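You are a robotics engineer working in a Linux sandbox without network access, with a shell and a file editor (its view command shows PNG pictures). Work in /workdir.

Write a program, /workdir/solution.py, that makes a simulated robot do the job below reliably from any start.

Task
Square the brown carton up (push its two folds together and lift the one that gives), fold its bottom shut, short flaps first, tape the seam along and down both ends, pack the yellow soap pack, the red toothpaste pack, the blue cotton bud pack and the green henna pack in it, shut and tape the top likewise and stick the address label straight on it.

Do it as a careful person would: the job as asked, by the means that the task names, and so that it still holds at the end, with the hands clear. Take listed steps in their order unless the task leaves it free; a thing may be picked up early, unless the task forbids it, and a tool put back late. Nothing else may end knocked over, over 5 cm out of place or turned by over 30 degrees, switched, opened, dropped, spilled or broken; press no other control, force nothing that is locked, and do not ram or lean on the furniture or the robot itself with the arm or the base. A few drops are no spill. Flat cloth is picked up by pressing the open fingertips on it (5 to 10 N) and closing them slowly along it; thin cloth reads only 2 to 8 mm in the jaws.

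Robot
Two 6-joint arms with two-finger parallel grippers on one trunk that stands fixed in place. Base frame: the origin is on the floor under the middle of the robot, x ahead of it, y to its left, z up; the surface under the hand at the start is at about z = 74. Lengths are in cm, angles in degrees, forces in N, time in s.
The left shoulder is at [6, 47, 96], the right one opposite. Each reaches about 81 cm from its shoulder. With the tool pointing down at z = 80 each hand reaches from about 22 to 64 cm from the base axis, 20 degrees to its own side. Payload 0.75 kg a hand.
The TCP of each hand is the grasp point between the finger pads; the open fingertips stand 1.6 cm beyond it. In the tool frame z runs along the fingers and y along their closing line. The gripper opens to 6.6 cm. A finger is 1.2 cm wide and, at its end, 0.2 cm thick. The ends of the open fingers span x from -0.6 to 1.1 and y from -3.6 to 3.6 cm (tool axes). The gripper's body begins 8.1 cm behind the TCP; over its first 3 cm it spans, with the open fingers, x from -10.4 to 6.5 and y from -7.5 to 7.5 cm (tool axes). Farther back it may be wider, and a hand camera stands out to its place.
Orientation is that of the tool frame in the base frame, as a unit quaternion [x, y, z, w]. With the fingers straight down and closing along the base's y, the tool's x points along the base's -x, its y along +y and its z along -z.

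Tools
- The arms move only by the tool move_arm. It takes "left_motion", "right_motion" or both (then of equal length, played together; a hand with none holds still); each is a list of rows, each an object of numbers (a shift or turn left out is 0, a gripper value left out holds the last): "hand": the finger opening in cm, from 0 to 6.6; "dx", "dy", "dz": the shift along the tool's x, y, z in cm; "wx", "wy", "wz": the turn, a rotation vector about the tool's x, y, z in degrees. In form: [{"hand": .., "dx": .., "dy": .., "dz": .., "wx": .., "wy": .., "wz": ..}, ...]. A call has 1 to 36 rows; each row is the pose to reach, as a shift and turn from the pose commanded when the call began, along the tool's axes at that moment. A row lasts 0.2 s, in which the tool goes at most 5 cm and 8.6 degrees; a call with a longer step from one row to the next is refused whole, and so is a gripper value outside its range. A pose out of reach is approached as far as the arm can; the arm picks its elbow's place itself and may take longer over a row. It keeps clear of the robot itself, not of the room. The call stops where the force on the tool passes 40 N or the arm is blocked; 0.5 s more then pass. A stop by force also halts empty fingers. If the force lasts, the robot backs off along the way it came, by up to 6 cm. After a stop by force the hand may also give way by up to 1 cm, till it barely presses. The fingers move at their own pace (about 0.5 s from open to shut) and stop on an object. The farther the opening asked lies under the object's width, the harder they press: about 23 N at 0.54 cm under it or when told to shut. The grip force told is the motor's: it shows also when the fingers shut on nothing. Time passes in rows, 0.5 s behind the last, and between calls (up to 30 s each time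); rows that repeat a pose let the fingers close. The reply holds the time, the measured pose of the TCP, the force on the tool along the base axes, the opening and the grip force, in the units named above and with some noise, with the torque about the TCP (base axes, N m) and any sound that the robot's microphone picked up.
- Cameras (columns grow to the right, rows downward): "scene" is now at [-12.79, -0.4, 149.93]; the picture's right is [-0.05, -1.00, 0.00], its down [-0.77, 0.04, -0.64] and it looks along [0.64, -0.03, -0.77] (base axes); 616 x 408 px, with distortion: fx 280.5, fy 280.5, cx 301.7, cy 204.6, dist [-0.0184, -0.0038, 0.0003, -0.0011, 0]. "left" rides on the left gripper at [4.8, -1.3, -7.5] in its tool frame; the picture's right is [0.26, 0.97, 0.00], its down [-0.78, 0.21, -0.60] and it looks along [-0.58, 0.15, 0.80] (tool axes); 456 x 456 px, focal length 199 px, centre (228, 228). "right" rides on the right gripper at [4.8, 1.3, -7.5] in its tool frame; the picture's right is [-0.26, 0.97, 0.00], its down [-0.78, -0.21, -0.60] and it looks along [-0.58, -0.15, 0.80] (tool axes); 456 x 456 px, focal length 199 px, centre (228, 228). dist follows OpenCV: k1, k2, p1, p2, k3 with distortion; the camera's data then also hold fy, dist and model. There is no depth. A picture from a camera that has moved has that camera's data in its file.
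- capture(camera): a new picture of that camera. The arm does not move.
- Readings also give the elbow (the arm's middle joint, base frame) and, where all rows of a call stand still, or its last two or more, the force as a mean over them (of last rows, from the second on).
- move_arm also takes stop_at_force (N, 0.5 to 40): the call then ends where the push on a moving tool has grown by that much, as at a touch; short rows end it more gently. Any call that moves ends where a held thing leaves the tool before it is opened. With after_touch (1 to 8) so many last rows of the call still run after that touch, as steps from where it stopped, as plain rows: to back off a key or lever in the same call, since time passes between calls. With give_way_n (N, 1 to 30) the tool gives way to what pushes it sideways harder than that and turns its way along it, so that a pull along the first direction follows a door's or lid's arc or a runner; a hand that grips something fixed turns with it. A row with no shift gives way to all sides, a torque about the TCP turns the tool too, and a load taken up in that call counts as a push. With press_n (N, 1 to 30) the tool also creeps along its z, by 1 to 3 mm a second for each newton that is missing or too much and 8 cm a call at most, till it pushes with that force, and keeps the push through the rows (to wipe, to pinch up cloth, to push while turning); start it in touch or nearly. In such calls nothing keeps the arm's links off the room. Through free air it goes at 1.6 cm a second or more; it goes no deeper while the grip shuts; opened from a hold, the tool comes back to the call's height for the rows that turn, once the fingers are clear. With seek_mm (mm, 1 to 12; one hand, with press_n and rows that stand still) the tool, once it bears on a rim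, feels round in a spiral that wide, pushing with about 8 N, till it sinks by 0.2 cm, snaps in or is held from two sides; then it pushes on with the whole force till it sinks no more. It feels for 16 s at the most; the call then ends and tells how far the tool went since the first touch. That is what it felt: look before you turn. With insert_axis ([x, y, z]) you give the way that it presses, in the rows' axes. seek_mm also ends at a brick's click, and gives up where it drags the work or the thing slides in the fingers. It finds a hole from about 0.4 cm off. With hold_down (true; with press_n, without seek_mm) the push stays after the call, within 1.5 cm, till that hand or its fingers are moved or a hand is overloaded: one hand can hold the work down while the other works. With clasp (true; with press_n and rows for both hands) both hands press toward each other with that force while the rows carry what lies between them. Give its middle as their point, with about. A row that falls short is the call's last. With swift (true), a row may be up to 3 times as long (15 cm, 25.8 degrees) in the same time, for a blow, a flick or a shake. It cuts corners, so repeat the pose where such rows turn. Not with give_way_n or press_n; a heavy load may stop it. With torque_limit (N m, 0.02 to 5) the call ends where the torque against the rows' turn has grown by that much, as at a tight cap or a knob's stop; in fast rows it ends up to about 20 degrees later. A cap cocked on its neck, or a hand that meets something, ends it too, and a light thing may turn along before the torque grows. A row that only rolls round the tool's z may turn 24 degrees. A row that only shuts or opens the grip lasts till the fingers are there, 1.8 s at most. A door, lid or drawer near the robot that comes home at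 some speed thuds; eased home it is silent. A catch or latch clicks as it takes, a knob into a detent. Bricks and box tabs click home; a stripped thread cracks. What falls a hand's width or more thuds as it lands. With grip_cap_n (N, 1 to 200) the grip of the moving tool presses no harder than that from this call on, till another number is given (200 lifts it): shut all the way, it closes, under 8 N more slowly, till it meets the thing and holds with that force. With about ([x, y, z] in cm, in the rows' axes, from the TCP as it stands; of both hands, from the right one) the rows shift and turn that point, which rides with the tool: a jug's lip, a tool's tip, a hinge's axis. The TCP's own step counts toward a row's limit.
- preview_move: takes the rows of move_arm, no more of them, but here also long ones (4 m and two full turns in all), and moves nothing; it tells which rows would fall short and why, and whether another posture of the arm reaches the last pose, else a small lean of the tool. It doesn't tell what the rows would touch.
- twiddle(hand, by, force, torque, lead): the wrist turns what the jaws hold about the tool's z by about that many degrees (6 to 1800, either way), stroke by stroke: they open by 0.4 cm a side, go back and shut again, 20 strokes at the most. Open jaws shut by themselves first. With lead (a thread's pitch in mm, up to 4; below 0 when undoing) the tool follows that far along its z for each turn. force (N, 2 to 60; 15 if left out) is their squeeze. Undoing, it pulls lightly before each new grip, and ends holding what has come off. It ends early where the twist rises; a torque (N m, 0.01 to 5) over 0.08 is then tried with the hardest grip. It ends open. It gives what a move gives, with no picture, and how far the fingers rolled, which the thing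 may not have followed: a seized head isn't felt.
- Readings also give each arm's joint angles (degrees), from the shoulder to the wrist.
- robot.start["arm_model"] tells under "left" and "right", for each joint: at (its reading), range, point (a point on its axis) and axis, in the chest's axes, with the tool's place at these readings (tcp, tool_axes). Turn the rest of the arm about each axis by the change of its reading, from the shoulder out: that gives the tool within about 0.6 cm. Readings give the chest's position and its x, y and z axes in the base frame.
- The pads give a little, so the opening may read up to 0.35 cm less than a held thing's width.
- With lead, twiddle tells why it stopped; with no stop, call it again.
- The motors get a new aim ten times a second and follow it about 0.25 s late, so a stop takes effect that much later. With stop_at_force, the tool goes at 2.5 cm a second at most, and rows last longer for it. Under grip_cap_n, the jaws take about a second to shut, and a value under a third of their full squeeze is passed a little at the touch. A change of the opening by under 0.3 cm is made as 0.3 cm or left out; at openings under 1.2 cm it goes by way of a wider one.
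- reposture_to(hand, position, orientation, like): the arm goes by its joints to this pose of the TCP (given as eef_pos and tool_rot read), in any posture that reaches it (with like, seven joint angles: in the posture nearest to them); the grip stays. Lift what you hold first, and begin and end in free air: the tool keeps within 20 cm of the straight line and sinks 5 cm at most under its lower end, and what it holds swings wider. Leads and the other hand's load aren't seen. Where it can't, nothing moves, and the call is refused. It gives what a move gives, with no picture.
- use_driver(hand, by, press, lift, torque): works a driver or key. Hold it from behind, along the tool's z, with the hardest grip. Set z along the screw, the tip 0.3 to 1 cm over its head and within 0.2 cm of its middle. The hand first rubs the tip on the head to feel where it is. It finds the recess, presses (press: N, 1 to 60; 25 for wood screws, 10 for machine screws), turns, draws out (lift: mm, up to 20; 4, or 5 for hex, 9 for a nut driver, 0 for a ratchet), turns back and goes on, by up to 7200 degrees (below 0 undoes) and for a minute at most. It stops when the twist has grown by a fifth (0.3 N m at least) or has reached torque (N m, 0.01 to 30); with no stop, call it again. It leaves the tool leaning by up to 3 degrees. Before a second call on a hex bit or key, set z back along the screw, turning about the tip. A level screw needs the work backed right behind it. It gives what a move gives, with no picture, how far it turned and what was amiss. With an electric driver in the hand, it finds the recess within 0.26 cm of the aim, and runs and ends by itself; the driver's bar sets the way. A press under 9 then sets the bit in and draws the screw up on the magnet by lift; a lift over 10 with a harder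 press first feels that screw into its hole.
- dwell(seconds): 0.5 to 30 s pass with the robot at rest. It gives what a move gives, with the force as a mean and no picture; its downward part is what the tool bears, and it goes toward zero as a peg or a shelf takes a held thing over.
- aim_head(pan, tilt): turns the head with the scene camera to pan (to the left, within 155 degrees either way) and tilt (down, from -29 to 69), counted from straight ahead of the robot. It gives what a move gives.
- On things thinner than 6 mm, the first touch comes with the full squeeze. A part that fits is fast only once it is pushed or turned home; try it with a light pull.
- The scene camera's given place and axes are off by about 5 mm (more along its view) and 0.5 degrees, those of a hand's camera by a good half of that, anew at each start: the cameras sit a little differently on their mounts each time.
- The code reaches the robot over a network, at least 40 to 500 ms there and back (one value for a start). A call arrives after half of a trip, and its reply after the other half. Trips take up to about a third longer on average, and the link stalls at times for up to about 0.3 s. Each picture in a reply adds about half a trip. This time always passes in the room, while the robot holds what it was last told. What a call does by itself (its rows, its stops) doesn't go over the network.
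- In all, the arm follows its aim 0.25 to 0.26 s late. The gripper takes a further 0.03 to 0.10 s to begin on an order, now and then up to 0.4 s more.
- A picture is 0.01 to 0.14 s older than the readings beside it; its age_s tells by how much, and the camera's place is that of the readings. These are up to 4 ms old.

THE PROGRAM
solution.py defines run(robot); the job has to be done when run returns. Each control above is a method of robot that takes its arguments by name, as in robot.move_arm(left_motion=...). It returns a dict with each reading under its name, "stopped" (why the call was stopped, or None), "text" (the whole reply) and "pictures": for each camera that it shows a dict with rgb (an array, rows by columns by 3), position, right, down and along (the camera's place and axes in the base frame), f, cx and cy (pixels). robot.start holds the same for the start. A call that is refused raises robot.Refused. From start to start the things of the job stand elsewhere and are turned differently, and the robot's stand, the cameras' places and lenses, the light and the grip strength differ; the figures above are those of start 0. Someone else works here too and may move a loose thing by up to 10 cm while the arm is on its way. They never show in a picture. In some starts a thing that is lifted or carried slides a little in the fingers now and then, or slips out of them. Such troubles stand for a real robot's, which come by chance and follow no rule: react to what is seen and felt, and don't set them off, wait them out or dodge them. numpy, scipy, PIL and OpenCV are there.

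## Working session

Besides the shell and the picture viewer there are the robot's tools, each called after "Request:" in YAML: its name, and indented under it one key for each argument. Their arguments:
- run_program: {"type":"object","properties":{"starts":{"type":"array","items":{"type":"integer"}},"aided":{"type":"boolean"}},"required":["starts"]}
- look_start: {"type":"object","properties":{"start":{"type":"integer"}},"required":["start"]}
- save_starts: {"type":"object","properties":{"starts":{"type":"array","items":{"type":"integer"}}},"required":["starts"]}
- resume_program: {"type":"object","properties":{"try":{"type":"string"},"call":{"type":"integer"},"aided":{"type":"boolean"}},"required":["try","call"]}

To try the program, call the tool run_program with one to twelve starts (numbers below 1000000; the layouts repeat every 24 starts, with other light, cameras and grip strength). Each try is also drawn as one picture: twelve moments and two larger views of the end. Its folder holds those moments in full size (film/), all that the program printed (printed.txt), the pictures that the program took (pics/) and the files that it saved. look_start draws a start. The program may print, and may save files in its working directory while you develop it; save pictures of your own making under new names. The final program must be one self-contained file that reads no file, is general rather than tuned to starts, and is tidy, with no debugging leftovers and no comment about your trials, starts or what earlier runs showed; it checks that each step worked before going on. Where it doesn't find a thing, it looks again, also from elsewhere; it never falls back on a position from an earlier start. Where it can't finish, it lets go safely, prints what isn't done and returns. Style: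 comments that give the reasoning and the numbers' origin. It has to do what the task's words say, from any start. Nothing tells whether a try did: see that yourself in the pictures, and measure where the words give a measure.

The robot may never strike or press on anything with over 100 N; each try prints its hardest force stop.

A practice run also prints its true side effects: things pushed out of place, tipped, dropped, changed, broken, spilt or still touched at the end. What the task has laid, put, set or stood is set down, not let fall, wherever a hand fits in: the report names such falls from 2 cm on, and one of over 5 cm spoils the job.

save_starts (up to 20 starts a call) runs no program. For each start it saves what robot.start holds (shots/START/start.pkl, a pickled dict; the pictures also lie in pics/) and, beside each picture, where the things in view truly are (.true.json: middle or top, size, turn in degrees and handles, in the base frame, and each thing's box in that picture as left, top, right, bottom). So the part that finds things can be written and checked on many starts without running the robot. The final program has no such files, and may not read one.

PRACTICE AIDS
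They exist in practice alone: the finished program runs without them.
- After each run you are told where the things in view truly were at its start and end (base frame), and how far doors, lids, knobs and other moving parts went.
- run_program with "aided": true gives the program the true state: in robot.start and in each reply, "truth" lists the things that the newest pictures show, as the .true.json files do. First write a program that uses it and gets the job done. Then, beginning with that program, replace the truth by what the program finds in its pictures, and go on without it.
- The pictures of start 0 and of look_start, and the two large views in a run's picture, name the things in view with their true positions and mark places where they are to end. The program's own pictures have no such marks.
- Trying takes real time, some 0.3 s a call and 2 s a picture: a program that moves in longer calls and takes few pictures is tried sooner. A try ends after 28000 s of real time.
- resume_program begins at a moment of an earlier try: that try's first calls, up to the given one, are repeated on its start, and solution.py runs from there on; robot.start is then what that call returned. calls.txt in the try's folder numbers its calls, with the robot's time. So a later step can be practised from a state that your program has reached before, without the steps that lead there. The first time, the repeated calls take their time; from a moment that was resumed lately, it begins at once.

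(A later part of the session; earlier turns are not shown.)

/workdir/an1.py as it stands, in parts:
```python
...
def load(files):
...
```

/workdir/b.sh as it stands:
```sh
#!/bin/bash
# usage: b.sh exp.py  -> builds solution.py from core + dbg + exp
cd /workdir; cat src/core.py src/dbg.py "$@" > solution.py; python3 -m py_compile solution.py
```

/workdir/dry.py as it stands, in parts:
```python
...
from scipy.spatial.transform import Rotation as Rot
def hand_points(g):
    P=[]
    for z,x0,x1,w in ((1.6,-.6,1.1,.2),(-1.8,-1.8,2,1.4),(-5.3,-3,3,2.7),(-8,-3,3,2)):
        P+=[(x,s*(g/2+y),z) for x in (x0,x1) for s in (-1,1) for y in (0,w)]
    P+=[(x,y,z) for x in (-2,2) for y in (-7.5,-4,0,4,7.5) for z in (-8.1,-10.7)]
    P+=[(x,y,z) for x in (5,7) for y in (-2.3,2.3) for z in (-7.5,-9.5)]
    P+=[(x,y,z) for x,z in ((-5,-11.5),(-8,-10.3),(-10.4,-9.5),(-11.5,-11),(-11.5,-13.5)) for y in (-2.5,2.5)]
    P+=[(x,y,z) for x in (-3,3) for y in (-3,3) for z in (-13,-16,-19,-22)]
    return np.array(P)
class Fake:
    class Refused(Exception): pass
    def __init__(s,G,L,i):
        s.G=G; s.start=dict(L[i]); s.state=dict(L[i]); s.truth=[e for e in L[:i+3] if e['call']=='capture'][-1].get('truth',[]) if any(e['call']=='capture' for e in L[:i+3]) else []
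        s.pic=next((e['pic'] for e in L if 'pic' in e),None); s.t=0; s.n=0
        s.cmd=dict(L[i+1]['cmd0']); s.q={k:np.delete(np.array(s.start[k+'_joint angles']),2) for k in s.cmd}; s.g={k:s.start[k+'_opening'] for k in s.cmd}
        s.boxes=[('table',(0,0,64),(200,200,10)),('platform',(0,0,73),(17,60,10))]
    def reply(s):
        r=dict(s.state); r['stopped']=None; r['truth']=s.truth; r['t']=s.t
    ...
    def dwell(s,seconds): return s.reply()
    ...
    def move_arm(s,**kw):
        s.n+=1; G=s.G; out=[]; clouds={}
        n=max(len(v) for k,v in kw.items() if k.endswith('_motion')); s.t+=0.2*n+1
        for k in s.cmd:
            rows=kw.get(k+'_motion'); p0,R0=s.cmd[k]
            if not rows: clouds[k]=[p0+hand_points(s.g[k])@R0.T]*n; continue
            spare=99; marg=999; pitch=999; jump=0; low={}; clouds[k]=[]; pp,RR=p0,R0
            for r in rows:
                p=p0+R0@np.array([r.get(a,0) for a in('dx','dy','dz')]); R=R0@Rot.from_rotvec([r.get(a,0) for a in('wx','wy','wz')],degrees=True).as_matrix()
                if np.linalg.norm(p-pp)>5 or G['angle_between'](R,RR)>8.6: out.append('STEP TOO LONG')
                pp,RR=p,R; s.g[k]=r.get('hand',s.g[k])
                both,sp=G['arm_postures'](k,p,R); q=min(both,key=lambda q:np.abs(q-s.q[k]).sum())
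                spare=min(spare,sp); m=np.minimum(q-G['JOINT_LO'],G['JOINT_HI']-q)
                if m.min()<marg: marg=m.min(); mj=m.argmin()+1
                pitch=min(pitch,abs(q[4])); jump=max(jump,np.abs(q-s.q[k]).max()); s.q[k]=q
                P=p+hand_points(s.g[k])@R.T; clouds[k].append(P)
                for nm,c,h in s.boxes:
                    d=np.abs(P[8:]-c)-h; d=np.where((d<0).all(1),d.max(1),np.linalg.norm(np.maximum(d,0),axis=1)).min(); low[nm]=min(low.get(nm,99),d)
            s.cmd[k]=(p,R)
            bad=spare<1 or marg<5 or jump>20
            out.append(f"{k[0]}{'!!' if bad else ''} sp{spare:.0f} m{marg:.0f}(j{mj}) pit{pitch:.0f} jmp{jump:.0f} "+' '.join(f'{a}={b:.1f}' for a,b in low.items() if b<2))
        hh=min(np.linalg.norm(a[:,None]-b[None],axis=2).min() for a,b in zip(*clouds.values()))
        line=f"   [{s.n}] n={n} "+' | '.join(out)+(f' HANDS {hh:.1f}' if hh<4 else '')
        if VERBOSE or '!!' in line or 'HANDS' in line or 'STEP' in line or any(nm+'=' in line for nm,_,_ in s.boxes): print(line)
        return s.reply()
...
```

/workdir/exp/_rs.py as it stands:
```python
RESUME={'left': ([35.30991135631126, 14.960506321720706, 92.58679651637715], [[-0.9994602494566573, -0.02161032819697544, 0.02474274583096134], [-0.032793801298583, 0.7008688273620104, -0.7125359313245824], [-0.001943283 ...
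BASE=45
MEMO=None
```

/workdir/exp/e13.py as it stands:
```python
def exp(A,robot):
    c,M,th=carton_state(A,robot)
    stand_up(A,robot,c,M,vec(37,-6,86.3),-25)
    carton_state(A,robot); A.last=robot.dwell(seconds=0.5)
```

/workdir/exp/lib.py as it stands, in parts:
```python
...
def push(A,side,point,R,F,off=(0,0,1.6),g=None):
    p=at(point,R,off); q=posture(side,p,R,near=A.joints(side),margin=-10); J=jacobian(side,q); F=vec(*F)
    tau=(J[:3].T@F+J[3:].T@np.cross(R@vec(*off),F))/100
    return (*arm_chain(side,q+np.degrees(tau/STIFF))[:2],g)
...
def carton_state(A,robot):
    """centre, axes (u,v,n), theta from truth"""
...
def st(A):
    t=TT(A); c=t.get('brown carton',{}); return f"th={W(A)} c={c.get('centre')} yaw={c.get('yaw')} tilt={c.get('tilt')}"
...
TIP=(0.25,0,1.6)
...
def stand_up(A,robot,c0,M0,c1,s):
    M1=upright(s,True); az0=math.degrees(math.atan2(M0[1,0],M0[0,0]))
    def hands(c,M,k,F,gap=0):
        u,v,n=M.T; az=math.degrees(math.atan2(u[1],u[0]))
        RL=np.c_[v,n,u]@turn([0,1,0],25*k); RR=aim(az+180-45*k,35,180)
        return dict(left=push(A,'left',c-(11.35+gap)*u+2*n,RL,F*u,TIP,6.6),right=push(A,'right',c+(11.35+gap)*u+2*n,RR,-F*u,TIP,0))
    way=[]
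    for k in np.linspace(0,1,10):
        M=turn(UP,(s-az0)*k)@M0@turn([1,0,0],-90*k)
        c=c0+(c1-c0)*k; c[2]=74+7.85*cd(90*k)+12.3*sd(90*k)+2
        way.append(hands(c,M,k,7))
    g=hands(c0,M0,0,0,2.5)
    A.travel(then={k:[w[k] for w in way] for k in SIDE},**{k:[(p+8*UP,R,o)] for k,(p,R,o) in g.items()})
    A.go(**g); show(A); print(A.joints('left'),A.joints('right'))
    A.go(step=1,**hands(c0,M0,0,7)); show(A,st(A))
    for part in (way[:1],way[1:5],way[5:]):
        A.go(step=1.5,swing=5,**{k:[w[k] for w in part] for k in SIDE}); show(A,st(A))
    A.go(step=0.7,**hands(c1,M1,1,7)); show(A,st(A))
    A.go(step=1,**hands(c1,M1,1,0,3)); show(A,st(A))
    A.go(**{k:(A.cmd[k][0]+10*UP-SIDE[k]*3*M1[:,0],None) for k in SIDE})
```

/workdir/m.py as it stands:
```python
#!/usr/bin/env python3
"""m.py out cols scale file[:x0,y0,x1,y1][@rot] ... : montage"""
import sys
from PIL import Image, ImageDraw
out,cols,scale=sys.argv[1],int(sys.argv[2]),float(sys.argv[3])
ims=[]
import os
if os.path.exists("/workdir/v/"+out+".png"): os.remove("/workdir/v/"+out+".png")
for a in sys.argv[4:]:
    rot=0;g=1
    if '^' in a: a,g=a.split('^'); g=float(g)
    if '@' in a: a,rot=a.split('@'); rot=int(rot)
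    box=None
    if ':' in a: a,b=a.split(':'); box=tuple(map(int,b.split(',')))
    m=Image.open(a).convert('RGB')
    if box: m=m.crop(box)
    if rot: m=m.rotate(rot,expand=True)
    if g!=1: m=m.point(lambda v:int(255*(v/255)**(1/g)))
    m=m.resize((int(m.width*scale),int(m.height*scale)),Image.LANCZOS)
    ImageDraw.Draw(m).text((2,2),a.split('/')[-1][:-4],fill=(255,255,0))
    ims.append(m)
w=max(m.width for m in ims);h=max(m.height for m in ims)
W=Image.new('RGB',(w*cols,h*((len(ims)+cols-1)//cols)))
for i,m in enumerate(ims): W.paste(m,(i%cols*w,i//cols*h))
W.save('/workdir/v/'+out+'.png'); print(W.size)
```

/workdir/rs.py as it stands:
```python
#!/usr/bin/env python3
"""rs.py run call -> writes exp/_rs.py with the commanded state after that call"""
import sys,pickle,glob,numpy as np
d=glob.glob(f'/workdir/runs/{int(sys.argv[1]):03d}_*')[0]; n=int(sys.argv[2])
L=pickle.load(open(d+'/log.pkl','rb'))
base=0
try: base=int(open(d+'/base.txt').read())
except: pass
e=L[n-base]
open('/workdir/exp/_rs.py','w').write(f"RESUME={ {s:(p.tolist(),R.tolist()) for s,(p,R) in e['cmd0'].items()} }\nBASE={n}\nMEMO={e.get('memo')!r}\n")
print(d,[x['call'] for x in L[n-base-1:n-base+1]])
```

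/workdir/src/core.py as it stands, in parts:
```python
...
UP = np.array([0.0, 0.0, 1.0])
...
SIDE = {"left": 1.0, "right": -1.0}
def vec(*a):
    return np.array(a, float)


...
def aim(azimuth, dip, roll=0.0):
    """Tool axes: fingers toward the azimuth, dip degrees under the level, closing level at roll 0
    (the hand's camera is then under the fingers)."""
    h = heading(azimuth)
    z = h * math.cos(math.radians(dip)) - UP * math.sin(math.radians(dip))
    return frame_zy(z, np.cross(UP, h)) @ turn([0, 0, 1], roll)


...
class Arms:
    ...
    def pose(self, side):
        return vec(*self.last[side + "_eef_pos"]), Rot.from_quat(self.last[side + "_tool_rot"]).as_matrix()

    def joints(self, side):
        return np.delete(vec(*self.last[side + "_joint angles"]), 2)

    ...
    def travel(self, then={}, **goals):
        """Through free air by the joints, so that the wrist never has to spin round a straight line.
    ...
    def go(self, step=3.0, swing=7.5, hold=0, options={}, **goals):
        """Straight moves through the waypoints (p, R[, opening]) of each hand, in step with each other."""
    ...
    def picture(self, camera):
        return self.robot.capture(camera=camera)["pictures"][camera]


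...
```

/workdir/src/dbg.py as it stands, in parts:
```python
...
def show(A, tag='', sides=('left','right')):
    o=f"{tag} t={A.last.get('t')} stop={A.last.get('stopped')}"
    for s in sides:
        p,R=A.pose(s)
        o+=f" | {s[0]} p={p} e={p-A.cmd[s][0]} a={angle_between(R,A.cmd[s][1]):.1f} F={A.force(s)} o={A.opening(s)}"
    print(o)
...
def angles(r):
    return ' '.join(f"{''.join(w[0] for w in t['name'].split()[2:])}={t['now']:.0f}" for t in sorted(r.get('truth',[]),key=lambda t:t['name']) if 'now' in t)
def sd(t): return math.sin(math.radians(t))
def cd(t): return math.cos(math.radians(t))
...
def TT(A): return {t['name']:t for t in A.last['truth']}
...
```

Request:
resume_program:
  try: "runs/027_start2"
  call: 45
  aided: true

```text
start 2: the program ran to its end; ended at 96 s after 12 calls; force stops 4, the hardest at 44 N; side effects: none; picture: runs/028_start2/film.png
truly, at the start (base frame, cm): brown carton middle [42.7, 1.5, 74.2], turned -90.0 degrees; yellow soap pack middle [35.3, 21.8, 76.4], turned 0.0 degrees; brown carton inside top [38.5, 1.5, 81.8], turned -90.0 degrees; red toothpaste pack middle [37.6, 30.8, 76.4], turned 0.0 degrees; blue cotton bud pack middle [52.8, 30.8, 76.6], turned 0.0 degrees; green henna pack middle [50.3, 21.8, 76.5], turned 0.0 degrees; address label middle [47.3, -48.0, 82.3], turned -90.0 degrees; beige parts board middle [43.8, 25.8, 74.4], turned -90.0 degrees; brown carton back bottom flap middle [34.1, -13.5, 75.1], turned to 0.0 degrees (shut 90.0, open 0.0); brown carton back wall middle [42.7, -13.5, 75.1], turned to 178.0 degrees (shut 90.0, open 0.0); brown carton front bottom flap middle [34.1, 1.5, 74.2], turned to 0.0 degrees (shut 90.0, open 0.0); brown carton left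 bottom flap middle [34.5, 5.0, 74.8], turned to 0.0 degrees (shut 90.0, open 0.0); brown carton left wall middle [42.7, 5.0, 74.8], turned to 2.0 degrees (shut 90.0, open 0.0); brown carton back top flap middle [51.4, -13.5, 75.1], turned to 0.0 degrees (shut 90.0, open 0.0); brown carton front top flap middle [51.4, 1.5, 74.2], turned to 0.0 degrees (shut 90.0, open 0.0); brown carton left top flap middle [51.0, 5.0, 74.8], turned to 0.0 degrees (shut 90.0, open 0.0)
truly, at the end (base frame, cm): brown carton middle [40.5, -3.2, 74.2], turned -27.0 degrees; yellow soap pack middle [35.4, 22.1, 76.4], turned 0.0 degrees; red toothpaste pack middle [37.6, 30.8, 76.4], turned 0.0 degrees; blue cotton bud pack middle [52.8, 30.8, 76.6], turned 0.0 degrees; green henna pack middle [50.3, 21.8, 76.5], turned 0.0 degrees; address label middle [47.3, -48.0, 82.3], turned -90.0 degrees; brown carton right wall middle [50.2, -8.2, 81.9], turned to 92.2 degrees (shut 90.0, open 0.0); brown carton left wall middle [30.2, 2.0, 81.9], turned to 92.2 degrees (shut 90.0, open 0.0); brown carton right bottom flap middle [46.4, -15.5, 81.9], turned to 0.2 degrees (shut 90.0, open 0.0); brown carton left bottom flap middle [26.6, -5.4, 81.9], turned to 1.2 degrees (shut 90.0, open 0.0); brown carton back wall middle [39.9, -2.9, 89.5], turned to 87.8 degrees (shut 90.0, open 0.0); brown carton right top flap middle [53.9, -0.8, 81.8], turned to 0.4 degrees (shut 90.0, open 0.0); brown carton back bottom flap middle [36.0, -10.6, 89.5], turned to 0.0 degrees (shut 90.0, open 0.0); brown carton left top flap middle [34.0, 9.3, 81.9], turned to 0.7 degrees (shut 90.0, open 0.0); brown carton back top flap middle [43.8, 4.7, 89.6], turned to -0.5 degrees (shut 90.0, open 0.0); carton leaflet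 middle [72.8, -6.0, 87.3], turned -90.0 degrees
truly, parts that move: brown carton back bottom flap turns from 90 (shut) to 0 (open) degrees: 0 at the start, 0 to 0 on the way, 0 at the end; brown carton back wall turns from 90 (shut) to 0 (open) degrees: 178 at the start, 45 to 178 on the way, 87.8 at the end; brown carton front bottom flap turns from 90 (shut) to 0 (open) degrees: 0 at the start, 0 to 1.3 on the way, 0.9 at the end; brown carton left bottom flap turns from 90 (shut) to 0 (open) degrees: 0 at the start, -0.1 to 1.5 on the way, 1.2 at the end; brown carton left wall turns from 90 (shut) to 0 (open) degrees: 2 at the start, 2 to 135 on the way, 92.2 at the end; brown carton back top flap turns from 90 (shut) to 0 (open) degrees: 0 at the start, -0.5 to 0 on the way, -0.5 at the end; brown carton front top flap turns from 90 (shut) to 0 (open) degrees: 0 at the start, 0 to 0 on the way, 0 at the end; brown carton left top flap turns from 90 (shut) to 0 (open) degrees: 0 at the start, 0 to 0.7 on the way, 0.7 at the end
carton [37.3 -9.4 81.9] u [0.03, -1.0, -0.0] v [1.0, 0.03, 0.0] 92.3 res 0.2 bbf=0 btf=-0 bw=88 lbf=-0 ltf=0 lw=92 rbf=0 rw=92
 t=79.4 stop=None | l p=[36.5  6.  83.6] e=[-0.1 -0.1 -0.2] a=0.9 F=[-6.9  4.4  6.8] o=6.6 | r p=[ 38.1 -24.5  85.2] e=[0.4 0.2 0.7] a=1.1 F=[ 2.3 -0.1  4. ] o=0.0
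[ 34.9  47.3 111.9 -56.1 -77.1 -72.6] [ 10.6  21.6 125.3  76.7  56.7  38.9]
th=88.6 c=[38.0, -9.5, 74.2] yaw=-89.0 tilt=0 t=81.3 stop=None | l p=[36.5  3.7 83.7] e=[ 1.5  1.4 -0.4] a=2.0 F=[-11.1  21.8  11.5] o=6.6 | r p=[ 37.9 -22.6  85. ] e=[ 1.3 -1.9  0.2] a=3.2 F=[ -5.7 -16.8   7.2] o=0.0
th=86.3 c=[37.8, -9.3, 74.8] yaw=-90.0 tilt=1 t=82.4 stop=None | l p=[36.7  3.6 84.2] e=[ 1.7  1.4 -1.9] a=2.8 F=[  7.3   5.  -14.2] o=6.6 | r p=[ 37.7 -22.7  85.8] e=[ 1.1 -2.1 -0.9] a=3.6 F=[ -1.1 -11.7  -8.7] o=0.0
th=82.4 c=[33.3, -10.2, 82.8] yaw=-62.0 tilt=39 t=85.5 stop=None | l p=[31.5  3.4 90.6] e=[-0.   0.  -1.6] a=2.6 F=[ -0.6  -0.2 -10.2] o=6.6 | r p=[ 44.6 -19.2  92.4] e=[ 2.5 -3.2  0.1] a=5.4 F=[ -5.8 -11.8   1.4] o=0.0
th=131.8 c=[40.7, -4.8, 80.0] yaw=-36.0 tilt=21 t=89.2 stop=None | l p=[28.   1.9 88.9] e=[-0.5 -0.  -0.6] a=1.4 F=[-3.4 11.7  3.6] o=6.6 | r p=[46.4 -8.3 89. ] e=[ 0.8 -1.   0.2] a=1.5 F=[-13.5  -8.1   2.3] o=0.0
th=132.7 c=[41.2, -3.4, 78.0] yaw=-29.0 tilt=20 t=90.5 stop=None | l p=[28.2  2.  86.7] e=[-0.3  0.1 -0.8] a=1.5 F=[-2.4 10.9  3.1] o=6.6 | r p=[46.2 -7.8 87.5] e=[ 0.6 -0.4  0.6] a=0.9 F=[-1.  -2.4  4.7] o=0.0
th=92.4 c=[40.5, -3.2, 74.2] yaw=-27.0 tilt=0 t=92.8 stop=None | l p=[23.9  2.4 85.9] e=[ 0.3 -0.1 -1.3] a=1.7 F=[  1.8 -11.2  -9.1] o=6.6 | r p=[ 51.2 -11.5  87.3] e=[-0.1  0.1  0.3] a=0.4 F=[-19.3  -7.    2.7] o=0.0
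carton [40.2 -3.1 81.9] u [0.89, -0.45, -0.0] v [0.45, 0.89, -0.0] 92.2 res 0.2 bbf=0 btf=-0 bw=88 fbf=1 lbf=1 ltf=1 lw=92 rbf=0 rw=92
```

```bash
cd /workdir; ls runs/028_start2/film; python3 - <<'E'
import pickle,numpy as np
from scipy.spatial.transform import Rotation as Rot
np.set_printoptions(precision=1,suppress=True,linewidth=200)
L=pickle.load(open('runs/028_start2/log.pkl','rb'))
for e in L[2:8]:
    T={t['name']:t for t in e['truth']}
    print(e['n'],e['t'])
    for s in('left','right'):
        R=Rot.from_quat(e[s+'_tool_rot']).as_matrix(); p=np.array(e[s+'_eef_pos'])+R@[.25,0,1.6]
        w=T.get(f'brown carton {s} wall'); f=T.get(f'brown carton {s} bottom flap')
        if w and f:
            v=-np.array(w['axis']); a=np.array(f['axis'])*(1 if s=='left' else -1); N=np.cross(v,a); d=p-np.array(w['centre'])
            print('  ',s,'tip rel wall: v %.1f w %.1f normal %.1f'%(d@v,d@a,d@N),'y.N %.2f'%(R[:,1]@N),w['now'])
E
```

```text
00_33s.png
01_40s.png
02_46s.png
03_51s.png
04_58s.png
05_64s.png
06_72s.png
07_78s.png
08_86s.png
09_91s.png
10_95s.png
11_96s.png
3 79.4
   left tip rel wall: v -0.1 w 1.8 normal -2.5 y.N 0.05 92.3
   right tip rel wall: v 0.4 w 2.5 normal 2.5 y.N 0.00 92.3
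4 81.3
   left tip rel wall: v -0.9 w 1.8 normal -0.5 y.N -0.01 88.6
   right tip rel wall: v -0.3 w 2.4 normal 0.2 y.N 0.01 88.6
5 82.4
   left tip rel wall: v -0.9 w 1.8 normal -0.6 y.N -0.01 86.3
   right tip rel wall: v -0.4 w 2.4 normal 0.3 y.N -0.01 86.3
6 85.5
   left tip rel wall: v -1.3 w 2.2 normal -0.6 y.N -0.04 82.4
   right tip rel wall: v 0.1 w 2.2 normal 0.3 y.N 0.25 82.4
7 89.2
   left tip rel wall: v -2.3 w -2.7 normal -0.6 y.N -0.08 131.8
   right tip rel wall: v -0.4 w 5.2 normal -0.0 y.N 0.57 131.8
8 90.5
   left tip rel wall: v -1.4 w -2.9 normal -0.6 y.N -0.08 132.7
   right tip rel wall: v -0.8 w 5.8 normal -0.1 y.N 0.57 132.7
```

View /workdir/runs/028_start2/film.png

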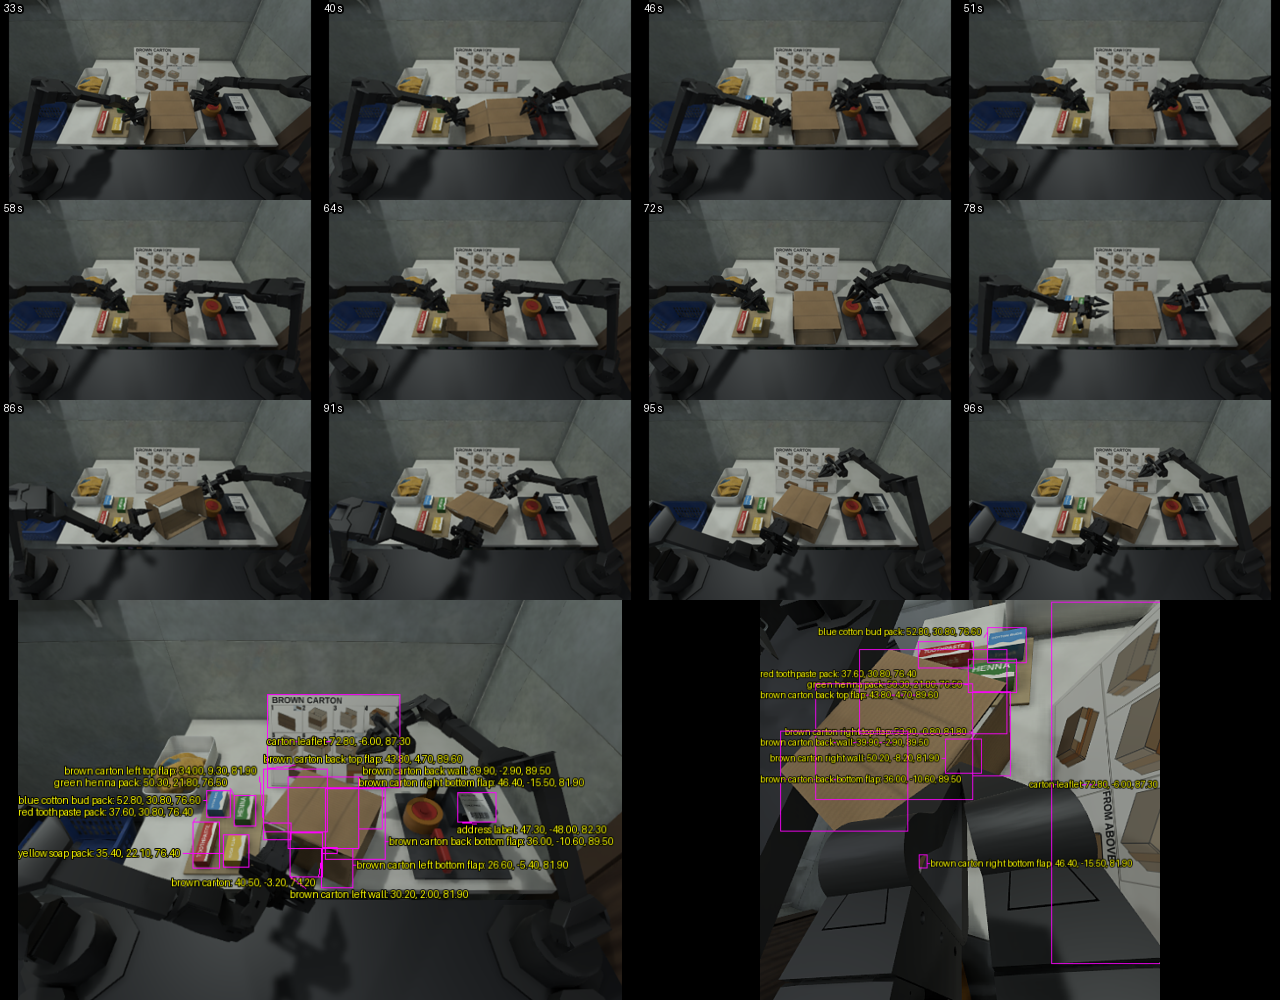

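```bash
cd /workdir; python3 - <<'E'
s=open('exp/lib.py').read()
s=s.replace("12.3*sd(90*k)+2\n","12.3*sd(90*k)+4\n")
s=s.replace('''    for part in (way[:1],way[1:5],way[5:]):
        A.go(step=1.5,swing=5,**{k:[w[k] for w in part] for k in SIDE}); show(A,st(A))''','''    for i,w in enumerate(way):
        A.go(step=1.5,swing=5,**w); print(i,rel(A),st(A))
        if i in (3,6): A.picture('scene')''')
s=s.replace("A.go(**g); show(A); print(A.joints('left'),A.joints('right'))","A.go(**g)")
s=s.replace("show(A,st(A))","print(rel(A),st(A))")
s+='''
def rel(A):
    T=TT(A); o=''
    for s in SIDE:
        p,R=A.pose(s); p=p+R@vec(*TIP); w=T.get(f'brown carton {s} wall'); f=T.get(f'brown carton {s} bottom flap')
        if w and f:
            v=-vec(*w['axis']); a=vec(*f['axis'])*SIDE[s]; N=np.cross(v,a); d=p-vec(*w['centre'])
            o+=f" {s[0]}:{vec(d@v,d@a,d@N)} yv={R[:,1]@v:.2f} yN={R[:,1]@N:.2f}"
    return o
'''
open('exp/lib.py','w').write(s)
E
./b.sh exp/_rs.py exp/lib.py exp/e13.py; python3 dry.py 27 45 | grep '^   \['
```

```text
   [15] n=8 l sp22 m41(j2) pit52 jmp1 platform=1.0 | r sp6 m19(j2) pit73 jmp1 
```

Request:
resume_program:
  try: "runs/027_start2"
  call: 45
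  aided: true

```text
start 2: the program ran to its end; ended at 103 s after 21 calls; force stops 0; side effects: none; picture: runs/029_start2/film.png
truly, at the start (base frame, cm): brown carton middle [42.7, 1.5, 74.2], turned -90.0 degrees; yellow soap pack middle [35.3, 21.8, 76.4], turned 0.0 degrees; brown carton inside top [38.5, 1.5, 81.8], turned -90.0 degrees; red toothpaste pack middle [37.6, 30.8, 76.4], turned 0.0 degrees; blue cotton bud pack middle [52.8, 30.8, 76.6], turned 0.0 degrees; green henna pack middle [50.3, 21.8, 76.5], turned 0.0 degrees; address label middle [47.3, -48.0, 82.3], turned -90.0 degrees; beige parts board middle [43.8, 25.8, 74.4], turned -90.0 degrees; brown carton back bottom flap middle [34.1, -13.5, 75.1], turned to 0.0 degrees (shut 90.0, open 0.0); brown carton back wall middle [42.7, -13.5, 75.1], turned to 178.0 degrees (shut 90.0, open 0.0); brown carton front bottom flap middle [34.1, 1.5, 74.2], turned to 0.0 degrees (shut 90.0, open 0.0); brown carton left bottom flap middle [34.5, 5.0, 74.8], turned to 0.0 degrees (shut 90.0, open 0.0); brown carton left wall middle [42.7, 5.0, 74.8], turned to 2.0 degrees (shut 90.0, open 0.0); brown carton back top flap middle [51.4, -13.5, 75.1], turned to 0.0 degrees (shut 90.0, open 0.0); brown carton front top flap middle [51.4, 1.5, 74.2], turned to 0.0 degrees (shut 90.0, open 0.0); brown carton left top flap middle [51.0, 5.0, 74.8], turned to 0.0 degrees (shut 90.0, open 0.0)
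truly, at the end (base frame, cm): brown carton middle [33.4, -12.4, 86.4], turned -26.0 degrees; yellow soap pack middle [35.4, 22.1, 76.4], turned 0.0 degrees; brown carton inside top [36.7, -5.5, 90.6], turned -26.0 degrees; red toothpaste pack middle [37.6, 30.8, 76.4], turned 0.0 degrees; blue cotton bud pack middle [52.8, 30.8, 76.6], turned 0.0 degrees; green henna pack middle [50.3, 21.8, 76.5], turned 0.0 degrees; address label middle [47.3, -48.0, 82.3], turned -90.0 degrees; brown carton left bottom flap middle [26.8, -0.7, 94.6], turned to -0.1 degrees (shut 90.0, open 0.0); brown carton right bottom flap middle [46.9, -10.3, 94.6], turned to 1.5 degrees (shut 90.0, open 0.0); brown carton left wall middle [26.8, -0.7, 86.4], turned to 88.2 degrees (shut 90.0, open 0.0); brown carton right wall middle [47.0, -10.4, 86.4], turned to 88.2 degrees (shut 90.0, open 0.0); brown carton left top flap middle [26.8, -0.7, 78.2], turned to -0.0 degrees (shut 90.0, open 0.0); brown carton back bottom flap middle [40.4, 1.3, 95.0], turned to 0.0 degrees (shut 90.0, open 0.0); brown carton front bottom flap middle [33.4, -12.3, 95.0], turned to 1.2 degrees (shut 90.0, open 0.0); brown carton right top flap middle [46.9, -10.3, 78.2], turned to 1.2 degrees (shut 90.0, open 0.0); brown carton back wall middle [40.4, 1.3, 86.4], turned to 91.8 degrees (shut 90.0, open 0.0)
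truly, parts that move: brown carton back bottom flap turns from 90 (shut) to 0 (open) degrees: 0 at the start, 0 to 0 on the way, 0 at the end; brown carton back wall turns from 90 (shut) to 0 (open) degrees: 178 at the start, 87.7 to 178 on the way, 91.8 at the end; brown carton front bottom flap turns from 90 (shut) to 0 (open) degrees: 0 at the start, 0 to 1.2 on the way, 1.2 at the end; brown carton left bottom flap turns from 90 (shut) to 0 (open) degrees: 0 at the start, -0.1 to 0 on the way, -0.1 at the end; brown carton left wall turns from 90 (shut) to 0 (open) degrees: 2 at the start, 2 to 92.3 on the way, 88.2 at the end; brown carton back top flap turns from 90 (shut) to 0 (open) degrees: 0 at the start, -0.5 to 0 on the way, -0 at the end; brown carton front top flap turns from 90 (shut) to 0 (open) degrees: 0 at the start, 0 to 0 on the way, 0 at the end; brown carton left top flap turns from 90 (shut) to 0 (open) degrees: 0 at the start, 0 to 0 on the way, -0 at the end
carton [37.3 -9.4 81.9] u [0.03, -1.0, -0.0] v [1.0, 0.03, 0.0] 92.3 res 0.2 bbf=0 btf=-0 bw=88 lbf=-0 ltf=0 lw=92 rbf=0 rtf=1 rw=92
 l:[-1.   1.8 -0.6] yv=-0.00 yN=-0.01 r:[-0.4  2.5  0.2] yv=1.00 yN=0.00 th=88.6 c=[38.0, -9.4, 74.2] yaw=-89.0 tilt=0
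0  l:[-1.   1.9 -0.6] yv=-0.00 yN=-0.02 r:[-0.5  2.4  0.3] yv=1.00 yN=-0.01 th=86.4 c=[38.0, -9.3, 76.8] yaw=-90.0 tilt=1
1  l:[-1.1  1.9 -0.6] yv=0.00 yN=-0.03 r:[-0.4  2.3  0.3] yv=0.98 yN=0.05 th=84.5 c=[36.9, -8.9, 78.9] yaw=-83.0 tilt=10
2  l:[-1.1  2.1 -0.6] yv=0.01 yN=-0.03 r:[-0.3  2.3  0.3] yv=0.93 yN=0.13 th=81.7 c=[35.4, -9.1, 81.2] yaw=-76.0 tilt=20
3  l:[-1.2  2.1 -0.6] yv=0.01 yN=-0.04 r:[-0.1  2.3  0.2] yv=0.85 yN=0.19 th=81.7 c=[34.3, -9.6, 83.0] yaw=-69.0 tilt=30
4  l:[-1.4  2.3 -0.6] yv=0.00 yN=-0.04 r:[0.  2.3 0.3] yv=0.75 yN=0.25 th=82.0 c=[33.3, -10.1, 84.6] yaw=-62.0 tilt=40
5  l:[-1.5  2.2 -0.7] yv=0.00 yN=-0.05 r:[0.1 2.3 0.2] yv=0.64 yN=0.29 th=81.9 c=[32.6, -10.4, 85.8] yaw=-56.0 tilt=50
6  l:[-1.6  2.2 -0.7] yv=0.00 yN=-0.06 r:[0.3 2.4 0.1] yv=0.53 yN=0.37 th=84.7 c=[32.5, -11.3, 86.9] yaw=-51.0 tilt=59
7  l:[-1.7  2.2 -0.5] yv=0.00 yN=-0.05 r:[0.5 2.5 0.1] yv=0.38 yN=0.49 th=87.6 c=[32.6, -12.1, 88.1] yaw=-43.0 tilt=68
8  l:[-1.9  2.2 -0.6] yv=-0.00 yN=-0.06 r:[0.5 2.7 0.1] yv=0.24 yN=0.59 th=89.7 c=[33.2, -12.8, 88.9] yaw=-37.0 tilt=78
9  l:[-1.9  2.1 -0.4] yv=0.01 yN=-0.06 r:[-2.2  2.7  0.2] yv=0.04 yN=0.68 th=90.7 c=[33.8, -13.1, 87.6] yaw=-29.0 tilt=88
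 l:[-0.1  2.  -0.4] yv=-0.01 yN=-0.06 r:[-0.7  2.4  0.2] yv=-0.01 yN=0.68 th=88.1 c=[33.8, -13.1, 86.4] yaw=-26.0 tilt=90
 l:[ 1.4  1.5 -2.6] yv=-0.02 yN=-0.04 r:[-0.1  2.   3.3] yv=-0.00 yN=0.68 th=88.2 c=[33.4, -12.4, 86.4] yaw=-26.0 tilt=90
carton [36.9 -5.6 86.4] u [0.9, -0.43, -0.0] v [0.0, 0.0, -1.0] 88.2 res 0.1 bbf=0 bw=92 fbf=1 lbf=-0 ltf=-0 lw=88 rbf=2 rtf=1 rw=88
```

```bash
cd /workdir
python3 - <<'E'
s=open('dry.py').read()
s=s[:s.index('def hand_points')]+'''import functools
@functools.lru_cache(None)
def _hp(g):
    def box(x0,x1,y0,y1,z0,z1): return [(x,y,z) for x in np.linspace(x0,x1,int(x1-x0)+2) for y in np.linspace(y0,y1,int(y1-y0)//2+2) for z in (z0,z1)]
    P=[]
    for z in (1.6,0.3,-1,-2.4,-3.8,-5.3,-6.6,-8):
        k=min(1,(1.6-z)/6.9); P+=[(x,s*(g/2+y),z) for x in (-.6-2.4*k,1.1+1.9*k) for s in (-1,1) for y in (0,.2+2.5*k)]
    P+=box(-2,2,-7.5,7.5,-10.7,-8.1)+box(5,7,-2.3,2.3,-9.5,-7.5)
    P+=[(x,y,z) for x,z in ((-5,-11.5),(-6.5,-10.9),(-8,-10.3),(-9.2,-9.9),(-10.4,-9.5),(-11.5,-11),(-11.5,-13.5)) for y in (-2.5,0,2.5)]
    P+=[(x,y,z) for x in (-3,3) for y in (-3,3) for z in (-13,-16,-19,-22)]
    return np.array(P)
def hand_points(g): return _hp(round(g,1))
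'''+s[s.index('class Fake'):]
s=s.replace("for nm,c,h in s.boxes:\n                    d=np.abs(P[8:]-c)-h;","for nm,c,h,*M in s.boxes:\n                    d=np.abs((P[16:]-c)@(M[0] if M else np.eye(3)))-h;")
s=s.replace("for nm,_,_ in s.boxes","for nm,*_ in s.boxes")
open('dry.py','w').write(s)
s=open('src/dbg.py').read()
s+='''
def obst(robot,*boxes):
    if type(robot.r).__name__=='Fake': robot.r.boxes=[b for b in robot.r.boxes if not b[0].startswith('_')]+list(boxes)
'''
open('src/dbg.py','w').write(s)
E
cat >> exp/lib.py <<'E'
def azim(v): return math.degrees(math.atan2(v[1],v[0]))
def flap_point(c,I,long,phi,r):
    h=c-I*(7.5 if long else 11)+UP*(4.8 if long else 4.42)
    o=-I*cd(phi)+UP*sd(phi)
    return h+r*(UP*cd(phi)+I*sd(phi))+0.35*o,o
def fold_pose(A,side,c,I,long,phi,r,dip,daz,F=2,gap=0,roll=180):
    P,o=flap_point(c,I,long,phi,r); R=aim(azim(I)+daz,dip,roll)
    return push(A,side,P+(gap+0.85*abs(R[:,0]@o))*o,R,-F*o,TIP,0)
E
cat > exp/e14.py <<'E'
def exp(A,robot):
    c,M,th=carton_state(A,robot); u=M[:,0]; n=np.cross(UP,u); B=np.c_[u,n,UP]
    obst(robot,('_L',c+7.7*n+8.5*UP,(10.7,.2,3.8),B),('_R',c-7.7*n+8.5*UP,(10.7,.2,3.8),B))
    def sh(phi,r,dip,F=2,gap=0): return dict(left=fold_pose(A,'left',c,u,False,phi,r,dip,0,F,gap),right=fold_pose(A,'right',c,-u,False,phi,r,dip,-25,F,gap))
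    A.travel(**sh(0,5,30,0,2))
    for phi,r,dip in ((0,5,30),(30,5,35),(60,4.5,42),(90,4,50),(105,4,53),(120,4,56),(135,3.5,62)):
        s=A.go(step=1,**sh(phi,r,dip)); print(phi,s,angles(A.last),st(A))
    A.picture('scene')
    A.go(step=1.5,**{k:[w[k] for w in (sh(90,4,50,0),sh(45,5,45,0,3))] for k in SIDE}); carton_state(A,robot)
    obst(robot)
    def lg(phi,r,dip,F=2,gap=0): return dict(left=fold_pose(A,'left',c,-n,True,phi,r,dip,15,F,gap),right=fold_pose(A,'right',c,n,True,phi,r,dip,0,F,gap))
    A.go(**{k:(A.cmd[k][0]+9*UP,None) for k in SIDE})
    A.travel(**{k:[(p+10*UP,R,g),(p,R,g)] for k,(p,R,g) in lg(0,5,30,0,2).items()})
    for phi,r,dip in ((0,5,30),(30,5,35),(60,4.5,38),(90,4,42),(105,4,45),(120,4,50)):
        s=A.go(step=1,**lg(phi,r,dip)); print(phi,s,angles(A.last),st(A))
        if phi in (60,90): A.picture('scene')
    A.go(step=1.5,**{k:[w[k] for w in (lg(90,4,42,0),lg(45,5,40,0,3),lg(0,10,40,0,6))] for k in SIDE}); carton_state(A,robot)
    A.last=robot.dwell(seconds=0.5)
E
tail -3 runs/029_start2/calls.txt; python3 rs.py 29 64; ./b.sh exp/_rs.py exp/lib.py exp/e14.py; python3 dry.py 29 64 -v| grep '^   \[\|rror'
```

```text
64 101.2 s move_arm
65 101.4 s capture
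66 102.7 s dwell
/workdir/runs/029_start2 ['move_arm', 'capture']
   [1] n=23 l sp21 m48(j5) pit52 jmp7  | r!! sp1 m9(j2) pit95 jmp6 
   [2] n=4 l sp20 m53(j2) pit50 jmp1  | r!! sp1 m11(j2) pit103 jmp4 
   [3] n=3 l sp17 m51(j2) pit46 jmp4  | r sp3 m18(j2) pit96 jmp5 
   [4] n=3 l sp16 m48(j2) pit44 jmp4  | r sp4 m24(j2) pit91 jmp2 _R=1.1
   [5] n=2 l sp14 m38(j4) pit44 jmp7 _L=1.8 _R=1.7 | r sp5 m27(j2) pit86 jmp4 _R=0.1
   [6] n=1 l sp13 m34(j4) pit46 jmp5 _L=1.0 _R=0.9 | r sp6 m28(j2) pit84 jmp3 _R=-0.2
   [7] n=1 l sp13 m29(j4) pit47 jmp4 _L=0.6 _R=0.6 | r sp6 m28(j2) pit82 jmp3 _R=-0.1
   [8] n=1 l sp12 m21(j4) pit50 jmp8 _L=0.5 _R=0.5 | r sp6 m28(j2) pit82 jmp6 _R=-0.0
   [9] n=6 l sp13 m29(j4) pit45 jmp9 _L=1.0 _R=1.0 | r sp3 m24(j2) pit84 jmp6 _R=0.0
   [10] n=3 l sp11 m36(j4) pit53 jmp5  | r!! sp-0 m9(j3) pit102 jmp18 
   [11] n=19 l sp10 m41(j4) pit3 jmp8  | r!! sp0 m18(j5) pit23 jmp12  HANDS 0.4
   [12] n=4 l sp13 m42(j2) pit57 jmp1  | r sp33 m39(j3) pit22 jmp1 
   [13] n=3 l sp12 m41(j2) pit54 jmp3  | r sp29 m44(j3) pit16 jmp9 
   [14] n=3 l sp11 m39(j2) pit52 jmp1  | r sp27 m51(j3) pit15 jmp3 
   [15] n=2 l sp11 m37(j2) pit51 jmp3  | r sp26 m54(j3) pit14 jmp7 
   [16] n=1 l sp10 m36(j2) pit51 jmp4  | r sp26 m57(j3) pit15 jmp13 
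   [17] n=1 l sp10 m35(j2) pit52 jmp7  | r sp24 m44(j6) pit18 jmp20 
   [18] n=12 l sp10 m37(j2) pit51 jmp6  | r sp25 m44(j3) pit14 jmp19 
```

```bash
cd /workdir; python3 - <<'E'
s=open('exp/e14.py').read()
s=s.replace("dip,-25,F","dip,-32+phi/10,F").replace("c,n,True,phi,r,dip,0,","c,n,True,phi,r,dip,20,")
s=s.replace("A.go(**{k:(A.cmd[k][0]+9*UP,None) for k in SIDE})","A.go(**{k:(A.cmd[k][0]+6*UP+vec(0,SIDE[k]*10,0),None) for k in SIDE})")
open('exp/e14.py','w').write(s)
E
./b.sh exp/_rs.py exp/lib.py exp/e14.py; python3 dry.py 29 64 | grep '^   \[\|rror'
```

```text
   [4] n=3 l sp16 m48(j2) pit44 jmp4  | r sp5 m27(j2) pit90 jmp2 _R=1.0
   [5] n=2 l sp14 m38(j4) pit44 jmp7 _L=1.8 _R=1.7 | r sp5 m27(j2) pit88 jmp4 _R=0.3
   [6] n=1 l sp13 m34(j4) pit46 jmp5 _L=1.0 _R=0.9 | r sp5 m26(j2) pit87 jmp3 _R=0.0
   [7] n=1 l sp13 m29(j4) pit47 jmp4 _L=0.6 _R=0.6 | r sp5 m26(j2) pit87 jmp3 _R=0.2
   [8] n=1 l sp12 m21(j4) pit50 jmp8 _L=0.5 _R=0.5 | r sp4 m25(j2) pit87 jmp6 _R=0.5
   [9] n=6 l sp13 m29(j4) pit45 jmp9 _L=1.0 _R=1.0 | r sp3 m26(j2) pit88 jmp6 _R=0.2
```

Request:
resume_program:
  try: "runs/029_start2"
  call: 64
  aided: true

```text
start 2: the program ran to its end; ended at 141 s after 25 calls; force stops 0; side effects: parcel back bottom is still touched; parcel front bottom is still touched; picture: runs/030_start2/film.png
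truly, at the start (base frame, cm): brown carton middle [42.7, 1.5, 74.2], turned -90.0 degrees; yellow soap pack middle [35.3, 21.8, 76.4], turned 0.0 degrees; brown carton inside top [38.5, 1.5, 81.8], turned -90.0 degrees; red toothpaste pack middle [37.6, 30.8, 76.4], turned 0.0 degrees; blue cotton bud pack middle [52.8, 30.8, 76.6], turned 0.0 degrees; green henna pack middle [50.3, 21.8, 76.5], turned 0.0 degrees; address label middle [47.3, -48.0, 82.3], turned -90.0 degrees; beige parts board middle [43.8, 25.8, 74.4], turned -90.0 degrees; brown carton back bottom flap middle [34.1, -13.5, 75.1], turned to 0.0 degrees (shut 90.0, open 0.0); brown carton back wall middle [42.7, -13.5, 75.1], turned to 178.0 degrees (shut 90.0, open 0.0); brown carton front bottom flap middle [34.1, 1.5, 74.2], turned to 0.0 degrees (shut 90.0, open 0.0); brown carton left bottom flap middle [34.5, 5.0, 74.8], turned to 0.0 degrees (shut 90.0, open 0.0); brown carton left wall middle [42.7, 5.0, 74.8], turned to 2.0 degrees (shut 90.0, open 0.0); brown carton back top flap middle [51.4, -13.5, 75.1], turned to 0.0 degrees (shut 90.0, open 0.0); brown carton front top flap middle [51.4, 1.5, 74.2], turned to 0.0 degrees (shut 90.0, open 0.0); brown carton left top flap middle [51.0, 5.0, 74.8], turned to 0.0 degrees (shut 90.0, open 0.0)
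truly, at the end (base frame, cm): brown carton middle [34.6, -8.7, 86.4], turned -37.0 degrees; yellow soap pack middle [35.4, 22.1, 76.4], turned 0.0 degrees; brown carton inside top [39.2, -2.6, 90.6], turned -37.0 degrees; red toothpaste pack middle [37.6, 30.8, 76.4], turned 0.0 degrees; blue cotton bud pack middle [52.8, 30.8, 76.6], turned 0.0 degrees; green henna pack middle [50.3, 21.8, 76.5], turned 0.0 degrees; address label middle [47.3, -48.0, 82.3], turned -90.0 degrees; brown carton back bottom flap middle [44.3, 3.1, 95.0], turned to 1.0 degrees (shut 90.0, open 0.0); brown carton front bottom flap middle [34.6, -8.7, 95.0], turned to 0.6 degrees (shut 90.0, open 0.0); brown carton back wall middle [44.3, 3.2, 86.4], turned to 92.6 degrees (shut 90.0, open 0.0); brown carton right bottom flap middle [46.2, -7.6, 93.3], turned to 49.8 degrees (shut 90.0, open 0.0); brown carton left bottom flap middle [33.2, 1.7, 92.4], turned to 66.1 degrees (shut 90.0, open 0.0); brown carton front top flap middle [34.6, -8.8, 77.8], turned to -0.4 degrees (shut 90.0, open 0.0); brown carton back top flap middle [44.3, 3.1, 77.8], turned to 0.6 degrees (shut 90.0, open 0.0); brown carton right wall middle [48.4, -9.5, 86.4], turned to 87.4 degrees (shut 90.0, open 0.0); brown carton left wall middle [30.5, 3.9, 86.4], turned to 87.4 degrees (shut 90.0, open 0.0)
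truly, parts that move: brown carton back bottom flap turns from 90 (shut) to 0 (open) degrees: 0 at the start, 0 to 2.9 on the way, 1 at the end; brown carton back wall turns from 90 (shut) to 0 (open) degrees: 178 at the start, 87.7 to 178 on the way, 92.6 at the end; brown carton front bottom flap turns from 90 (shut) to 0 (open) degrees: 0 at the start, 0 to 5.3 on the way, 0.6 at the end; brown carton left bottom flap turns from 90 (shut) to 0 (open) degrees: 0 at the start, -0.1 to 127.8 on the way, 66.1 at the end; brown carton left wall turns from 90 (shut) to 0 (open) degrees: 2 at the start, 2 to 92.3 on the way, 87.4 at the end; brown carton back top flap turns from 90 (shut) to 0 (open) degrees: 0 at the start, -0.5 to 5.9 on the way, 0.6 at the end; brown carton front top flap turns from 90 (shut) to 0 (open) degrees: 0 at the start, -3.3 to 0.2 on the way, -0.4 at the end; brown carton left top flap turns from 90 (shut) to 0 (open) degrees: 0 at the start, 0 to 0 on the way, -0 at the end
carton [36.9 -5.6 86.4] u [0.9, -0.43, -0.0] v [0.0, 0.0, -1.0] 88.2 res 0.1 bbf=0 bw=92 fbf=1 lbf=-0 ltf=-0 lw=88 rbf=2 rtf=1 rw=88
0 None bbf=0 bw=92 fbf=1 lbf=3 ltf=-0 lw=88 rbf=3 rtf=1 rw=88 th=88.1 c=[33.3, -12.4, 86.4] yaw=-25.0 tilt=90
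30 None bbf=0 bw=92 fbf=1 lbf=27 ltf=-0 lw=88 rbf=16 rtf=1 rw=88 th=87.5 c=[33.1, -13.0, 86.4] yaw=-25.0 tilt=90
60 None bbf=0 bw=92 fbf=1 lbf=56 ltf=-0 lw=88 rbf=42 rtf=1 rw=88 th=87.6 c=[33.2, -12.9, 86.4] yaw=-25.0 tilt=90
90 None bbf=0 bw=92 fbf=1 lbf=85 ltf=-0 lw=88 rbf=80 rtf=1 rw=88 th=87.6 c=[33.2, -12.8, 86.4] yaw=-25.0 tilt=90
105 None bbf=0 bw=92 fbf=1 lbf=101 ltf=-0 lw=88 rbf=86 rtf=1 rw=88 th=87.7 c=[33.2, -12.8, 86.4] yaw=-25.0 tilt=90
120 None bbf=0 bw=92 fbf=2 lbf=115 ltf=-0 lw=88 rbf=90 rtf=1 rw=88 th=87.7 c=[33.2, -12.8, 86.4] yaw=-25.0 tilt=90
135 None bbf=0 bw=93 fbf=4 lbf=127 ltf=-0 lw=87 rbf=97 rtf=1 rw=87 th=87.4 c=[33.2, -12.7, 86.4] yaw=-25.0 tilt=90
carton [36.1 -5.6 86.4] u [0.9, -0.43, 0.0] v [0.0, 0.0, -1.0] 87.6 res 0.1 bbf=0 bw=92 fbf=1 lbf=73 ltf=-0 lw=88 rbf=50 rtf=1 rw=88
0 None bbf=2 btf=1 bw=92 fbf=3 ftf=0 lbf=72 lw=88 rbf=50 rw=88 th=88.1 c=[32.5, -12.8, 86.4] yaw=-25.0 tilt=90
30 None bbf=3 btf=6 bw=91 fbf=5 ftf=-3 lbf=72 lw=89 rbf=50 rw=89 th=88.9 c=[34.2, -11.0, 86.4] yaw=-32.0 tilt=90
60 stopped in row 3 (left hand): the arm was blocked (hand on something outside); the commanded pose is now the measured one bbf=2 btf=0 bw=91 fbf=5 ftf=-2 lbf=71 lw=89 rbf=50 rw=89 th=88.9 c=[35.1, -9.7, 86.4] yaw=-34.0 tilt=90
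90 stopped in row 9 (left hand): the arm was blocked (hand on something outside); the commanded pose is now the measured one bbf=2 btf=2 bw=91 fbf=3 ftf=-1 lbf=67 lw=89 rbf=50 rw=89 th=88.9 c=[35.4, -9.2, 86.5] yaw=-34.0 tilt=90
105 stopped in row 10 (left hand): the arm was blocked (hand on something outside); the commanded pose is now the measured one bbf=2 btf=2 bw=91 fbf=2 ftf=-2 lbf=66 lw=89 rbf=50 rw=89 th=88.9 c=[35.7, -9.0, 86.4] yaw=-34.0 tilt=90
120 stopped in row 10 (left hand): the arm was blocked (hand on something outside); the commanded pose is now the measured one bbf=1 btf=1 bw=93 fbf=1 ftf=-1 lbf=66 lw=88 rbf=50 rw=88 th=87.5 c=[35.7, -8.9, 86.4] yaw=-34.0 tilt=90
carton [39.5 -2.8 86.4] u [0.8, -0.6, -0.0] v [-0.0, -0.0, -1.0] 87.4 res 0.2 bbf=1 btf=1 bw=93 fbf=1 ftf=-0 lbf=66 lw=87 rbf=50 rw=87
```

```bash
cd /workdir; python3 - <<'E'
import pickle,numpy as np
np.set_printoptions(precision=1,suppress=True,linewidth=200)
L=pickle.load(open('runs/030_start2/log.pkl','rb'))
for a,b in zip(L[11:19],L[12:]):
    if a['call']=='move_arm': print(a['n'],a['t'],[(a[s+'_eef_pos'],b['cmd0'][s][0],a[s+'_force']) for s in('left','right')],a['left_joint angles'])
E
ls runs/030_start2/pics; python3 m.py out 2 1.6 $(ls runs/030_start2/pics/*scene.png | tail -4 | sed 's/$/:130,60,500,330/')
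```

```text
13 119.2 [([26.93, 8.77, 102.84], array([ 26.8,   9.3, 103.7]), [2.4, -11.2, -0.1]), ([46.9, -20.82, 102.94], array([ 46.6, -20.9, 103.7]), [20.8, 6.5, 2.2])] [75.8, -2.2, 0.0, 110.1, 134.5, -50.2, 72.9]
14 123.5 [([41.77, 4.92, 96.69], array([41.6,  5.2, 96.8]), [2.3, -1.1, 4.2]), ([32.44, -16.22, 97.5], array([ 32.3, -16.3,  96.8]), [1.7, -1.1, 4.7])] [32.8, 28.1, 0.0, 87.3, 68.5, 59.7, 75.9]
15 125.0 [([40.23, 3.09, 96.41], array([39.8,  2.7, 96.8]), [-6.1, 5.9, 1.6]), ([33.06, -14.71, 96.99], array([ 33.1, -14.3,  96.9]), [-8.2, -7.7, 2.3])] [35.6, 28.2, 0.0, 87.6, 68.9, 57.6, 77.1]
16 126.5 [([43.36, 3.85, 96.29], array([38.6,  0.1, 96.3]), [-5.5, 23.3, 6.6]), ([34.94, -12.84, 97.01], array([ 34.4, -11.7,  96.4]), [-14.4, -23.1, 9.1])] [34.8, 28.6, 0.0, 84.0, 61.5, 53.6, 85.7]
17 128.0 [([45.12, 4.62, 94.18], array([45.1,  4.6, 94.2]), [10.8, -6.7, -4.7]), ([35.55, -11.7, 96.22], array([ 35.5, -11.7,  96.2]), [3.0, 2.4, -1.0])] [33.9, 31.0, 0.0, 82.5, 58.4, 51.8, 88.7]
19 130.9 [([45.63, 4.97, 93.81], array([45.6,  5. , 93.8]), [7.9, -3.5, 1.4]), ([35.56, -11.31, 93.8], array([ 35.6, -11.3,  93.8]), [3.6, 2.9, -1.2])] [34.4, 30.9, 0.0, 81.4, 52.6, 50.6, 93.1]
088_scene.json
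088_scene.png
099_scene.json
099_scene.png
101_scene.json
101_scene.png
108_scene.json
108_scene.png
110_scene.json
110_scene.png
115_scene.json
115_scene.png
(1184, 864)
```

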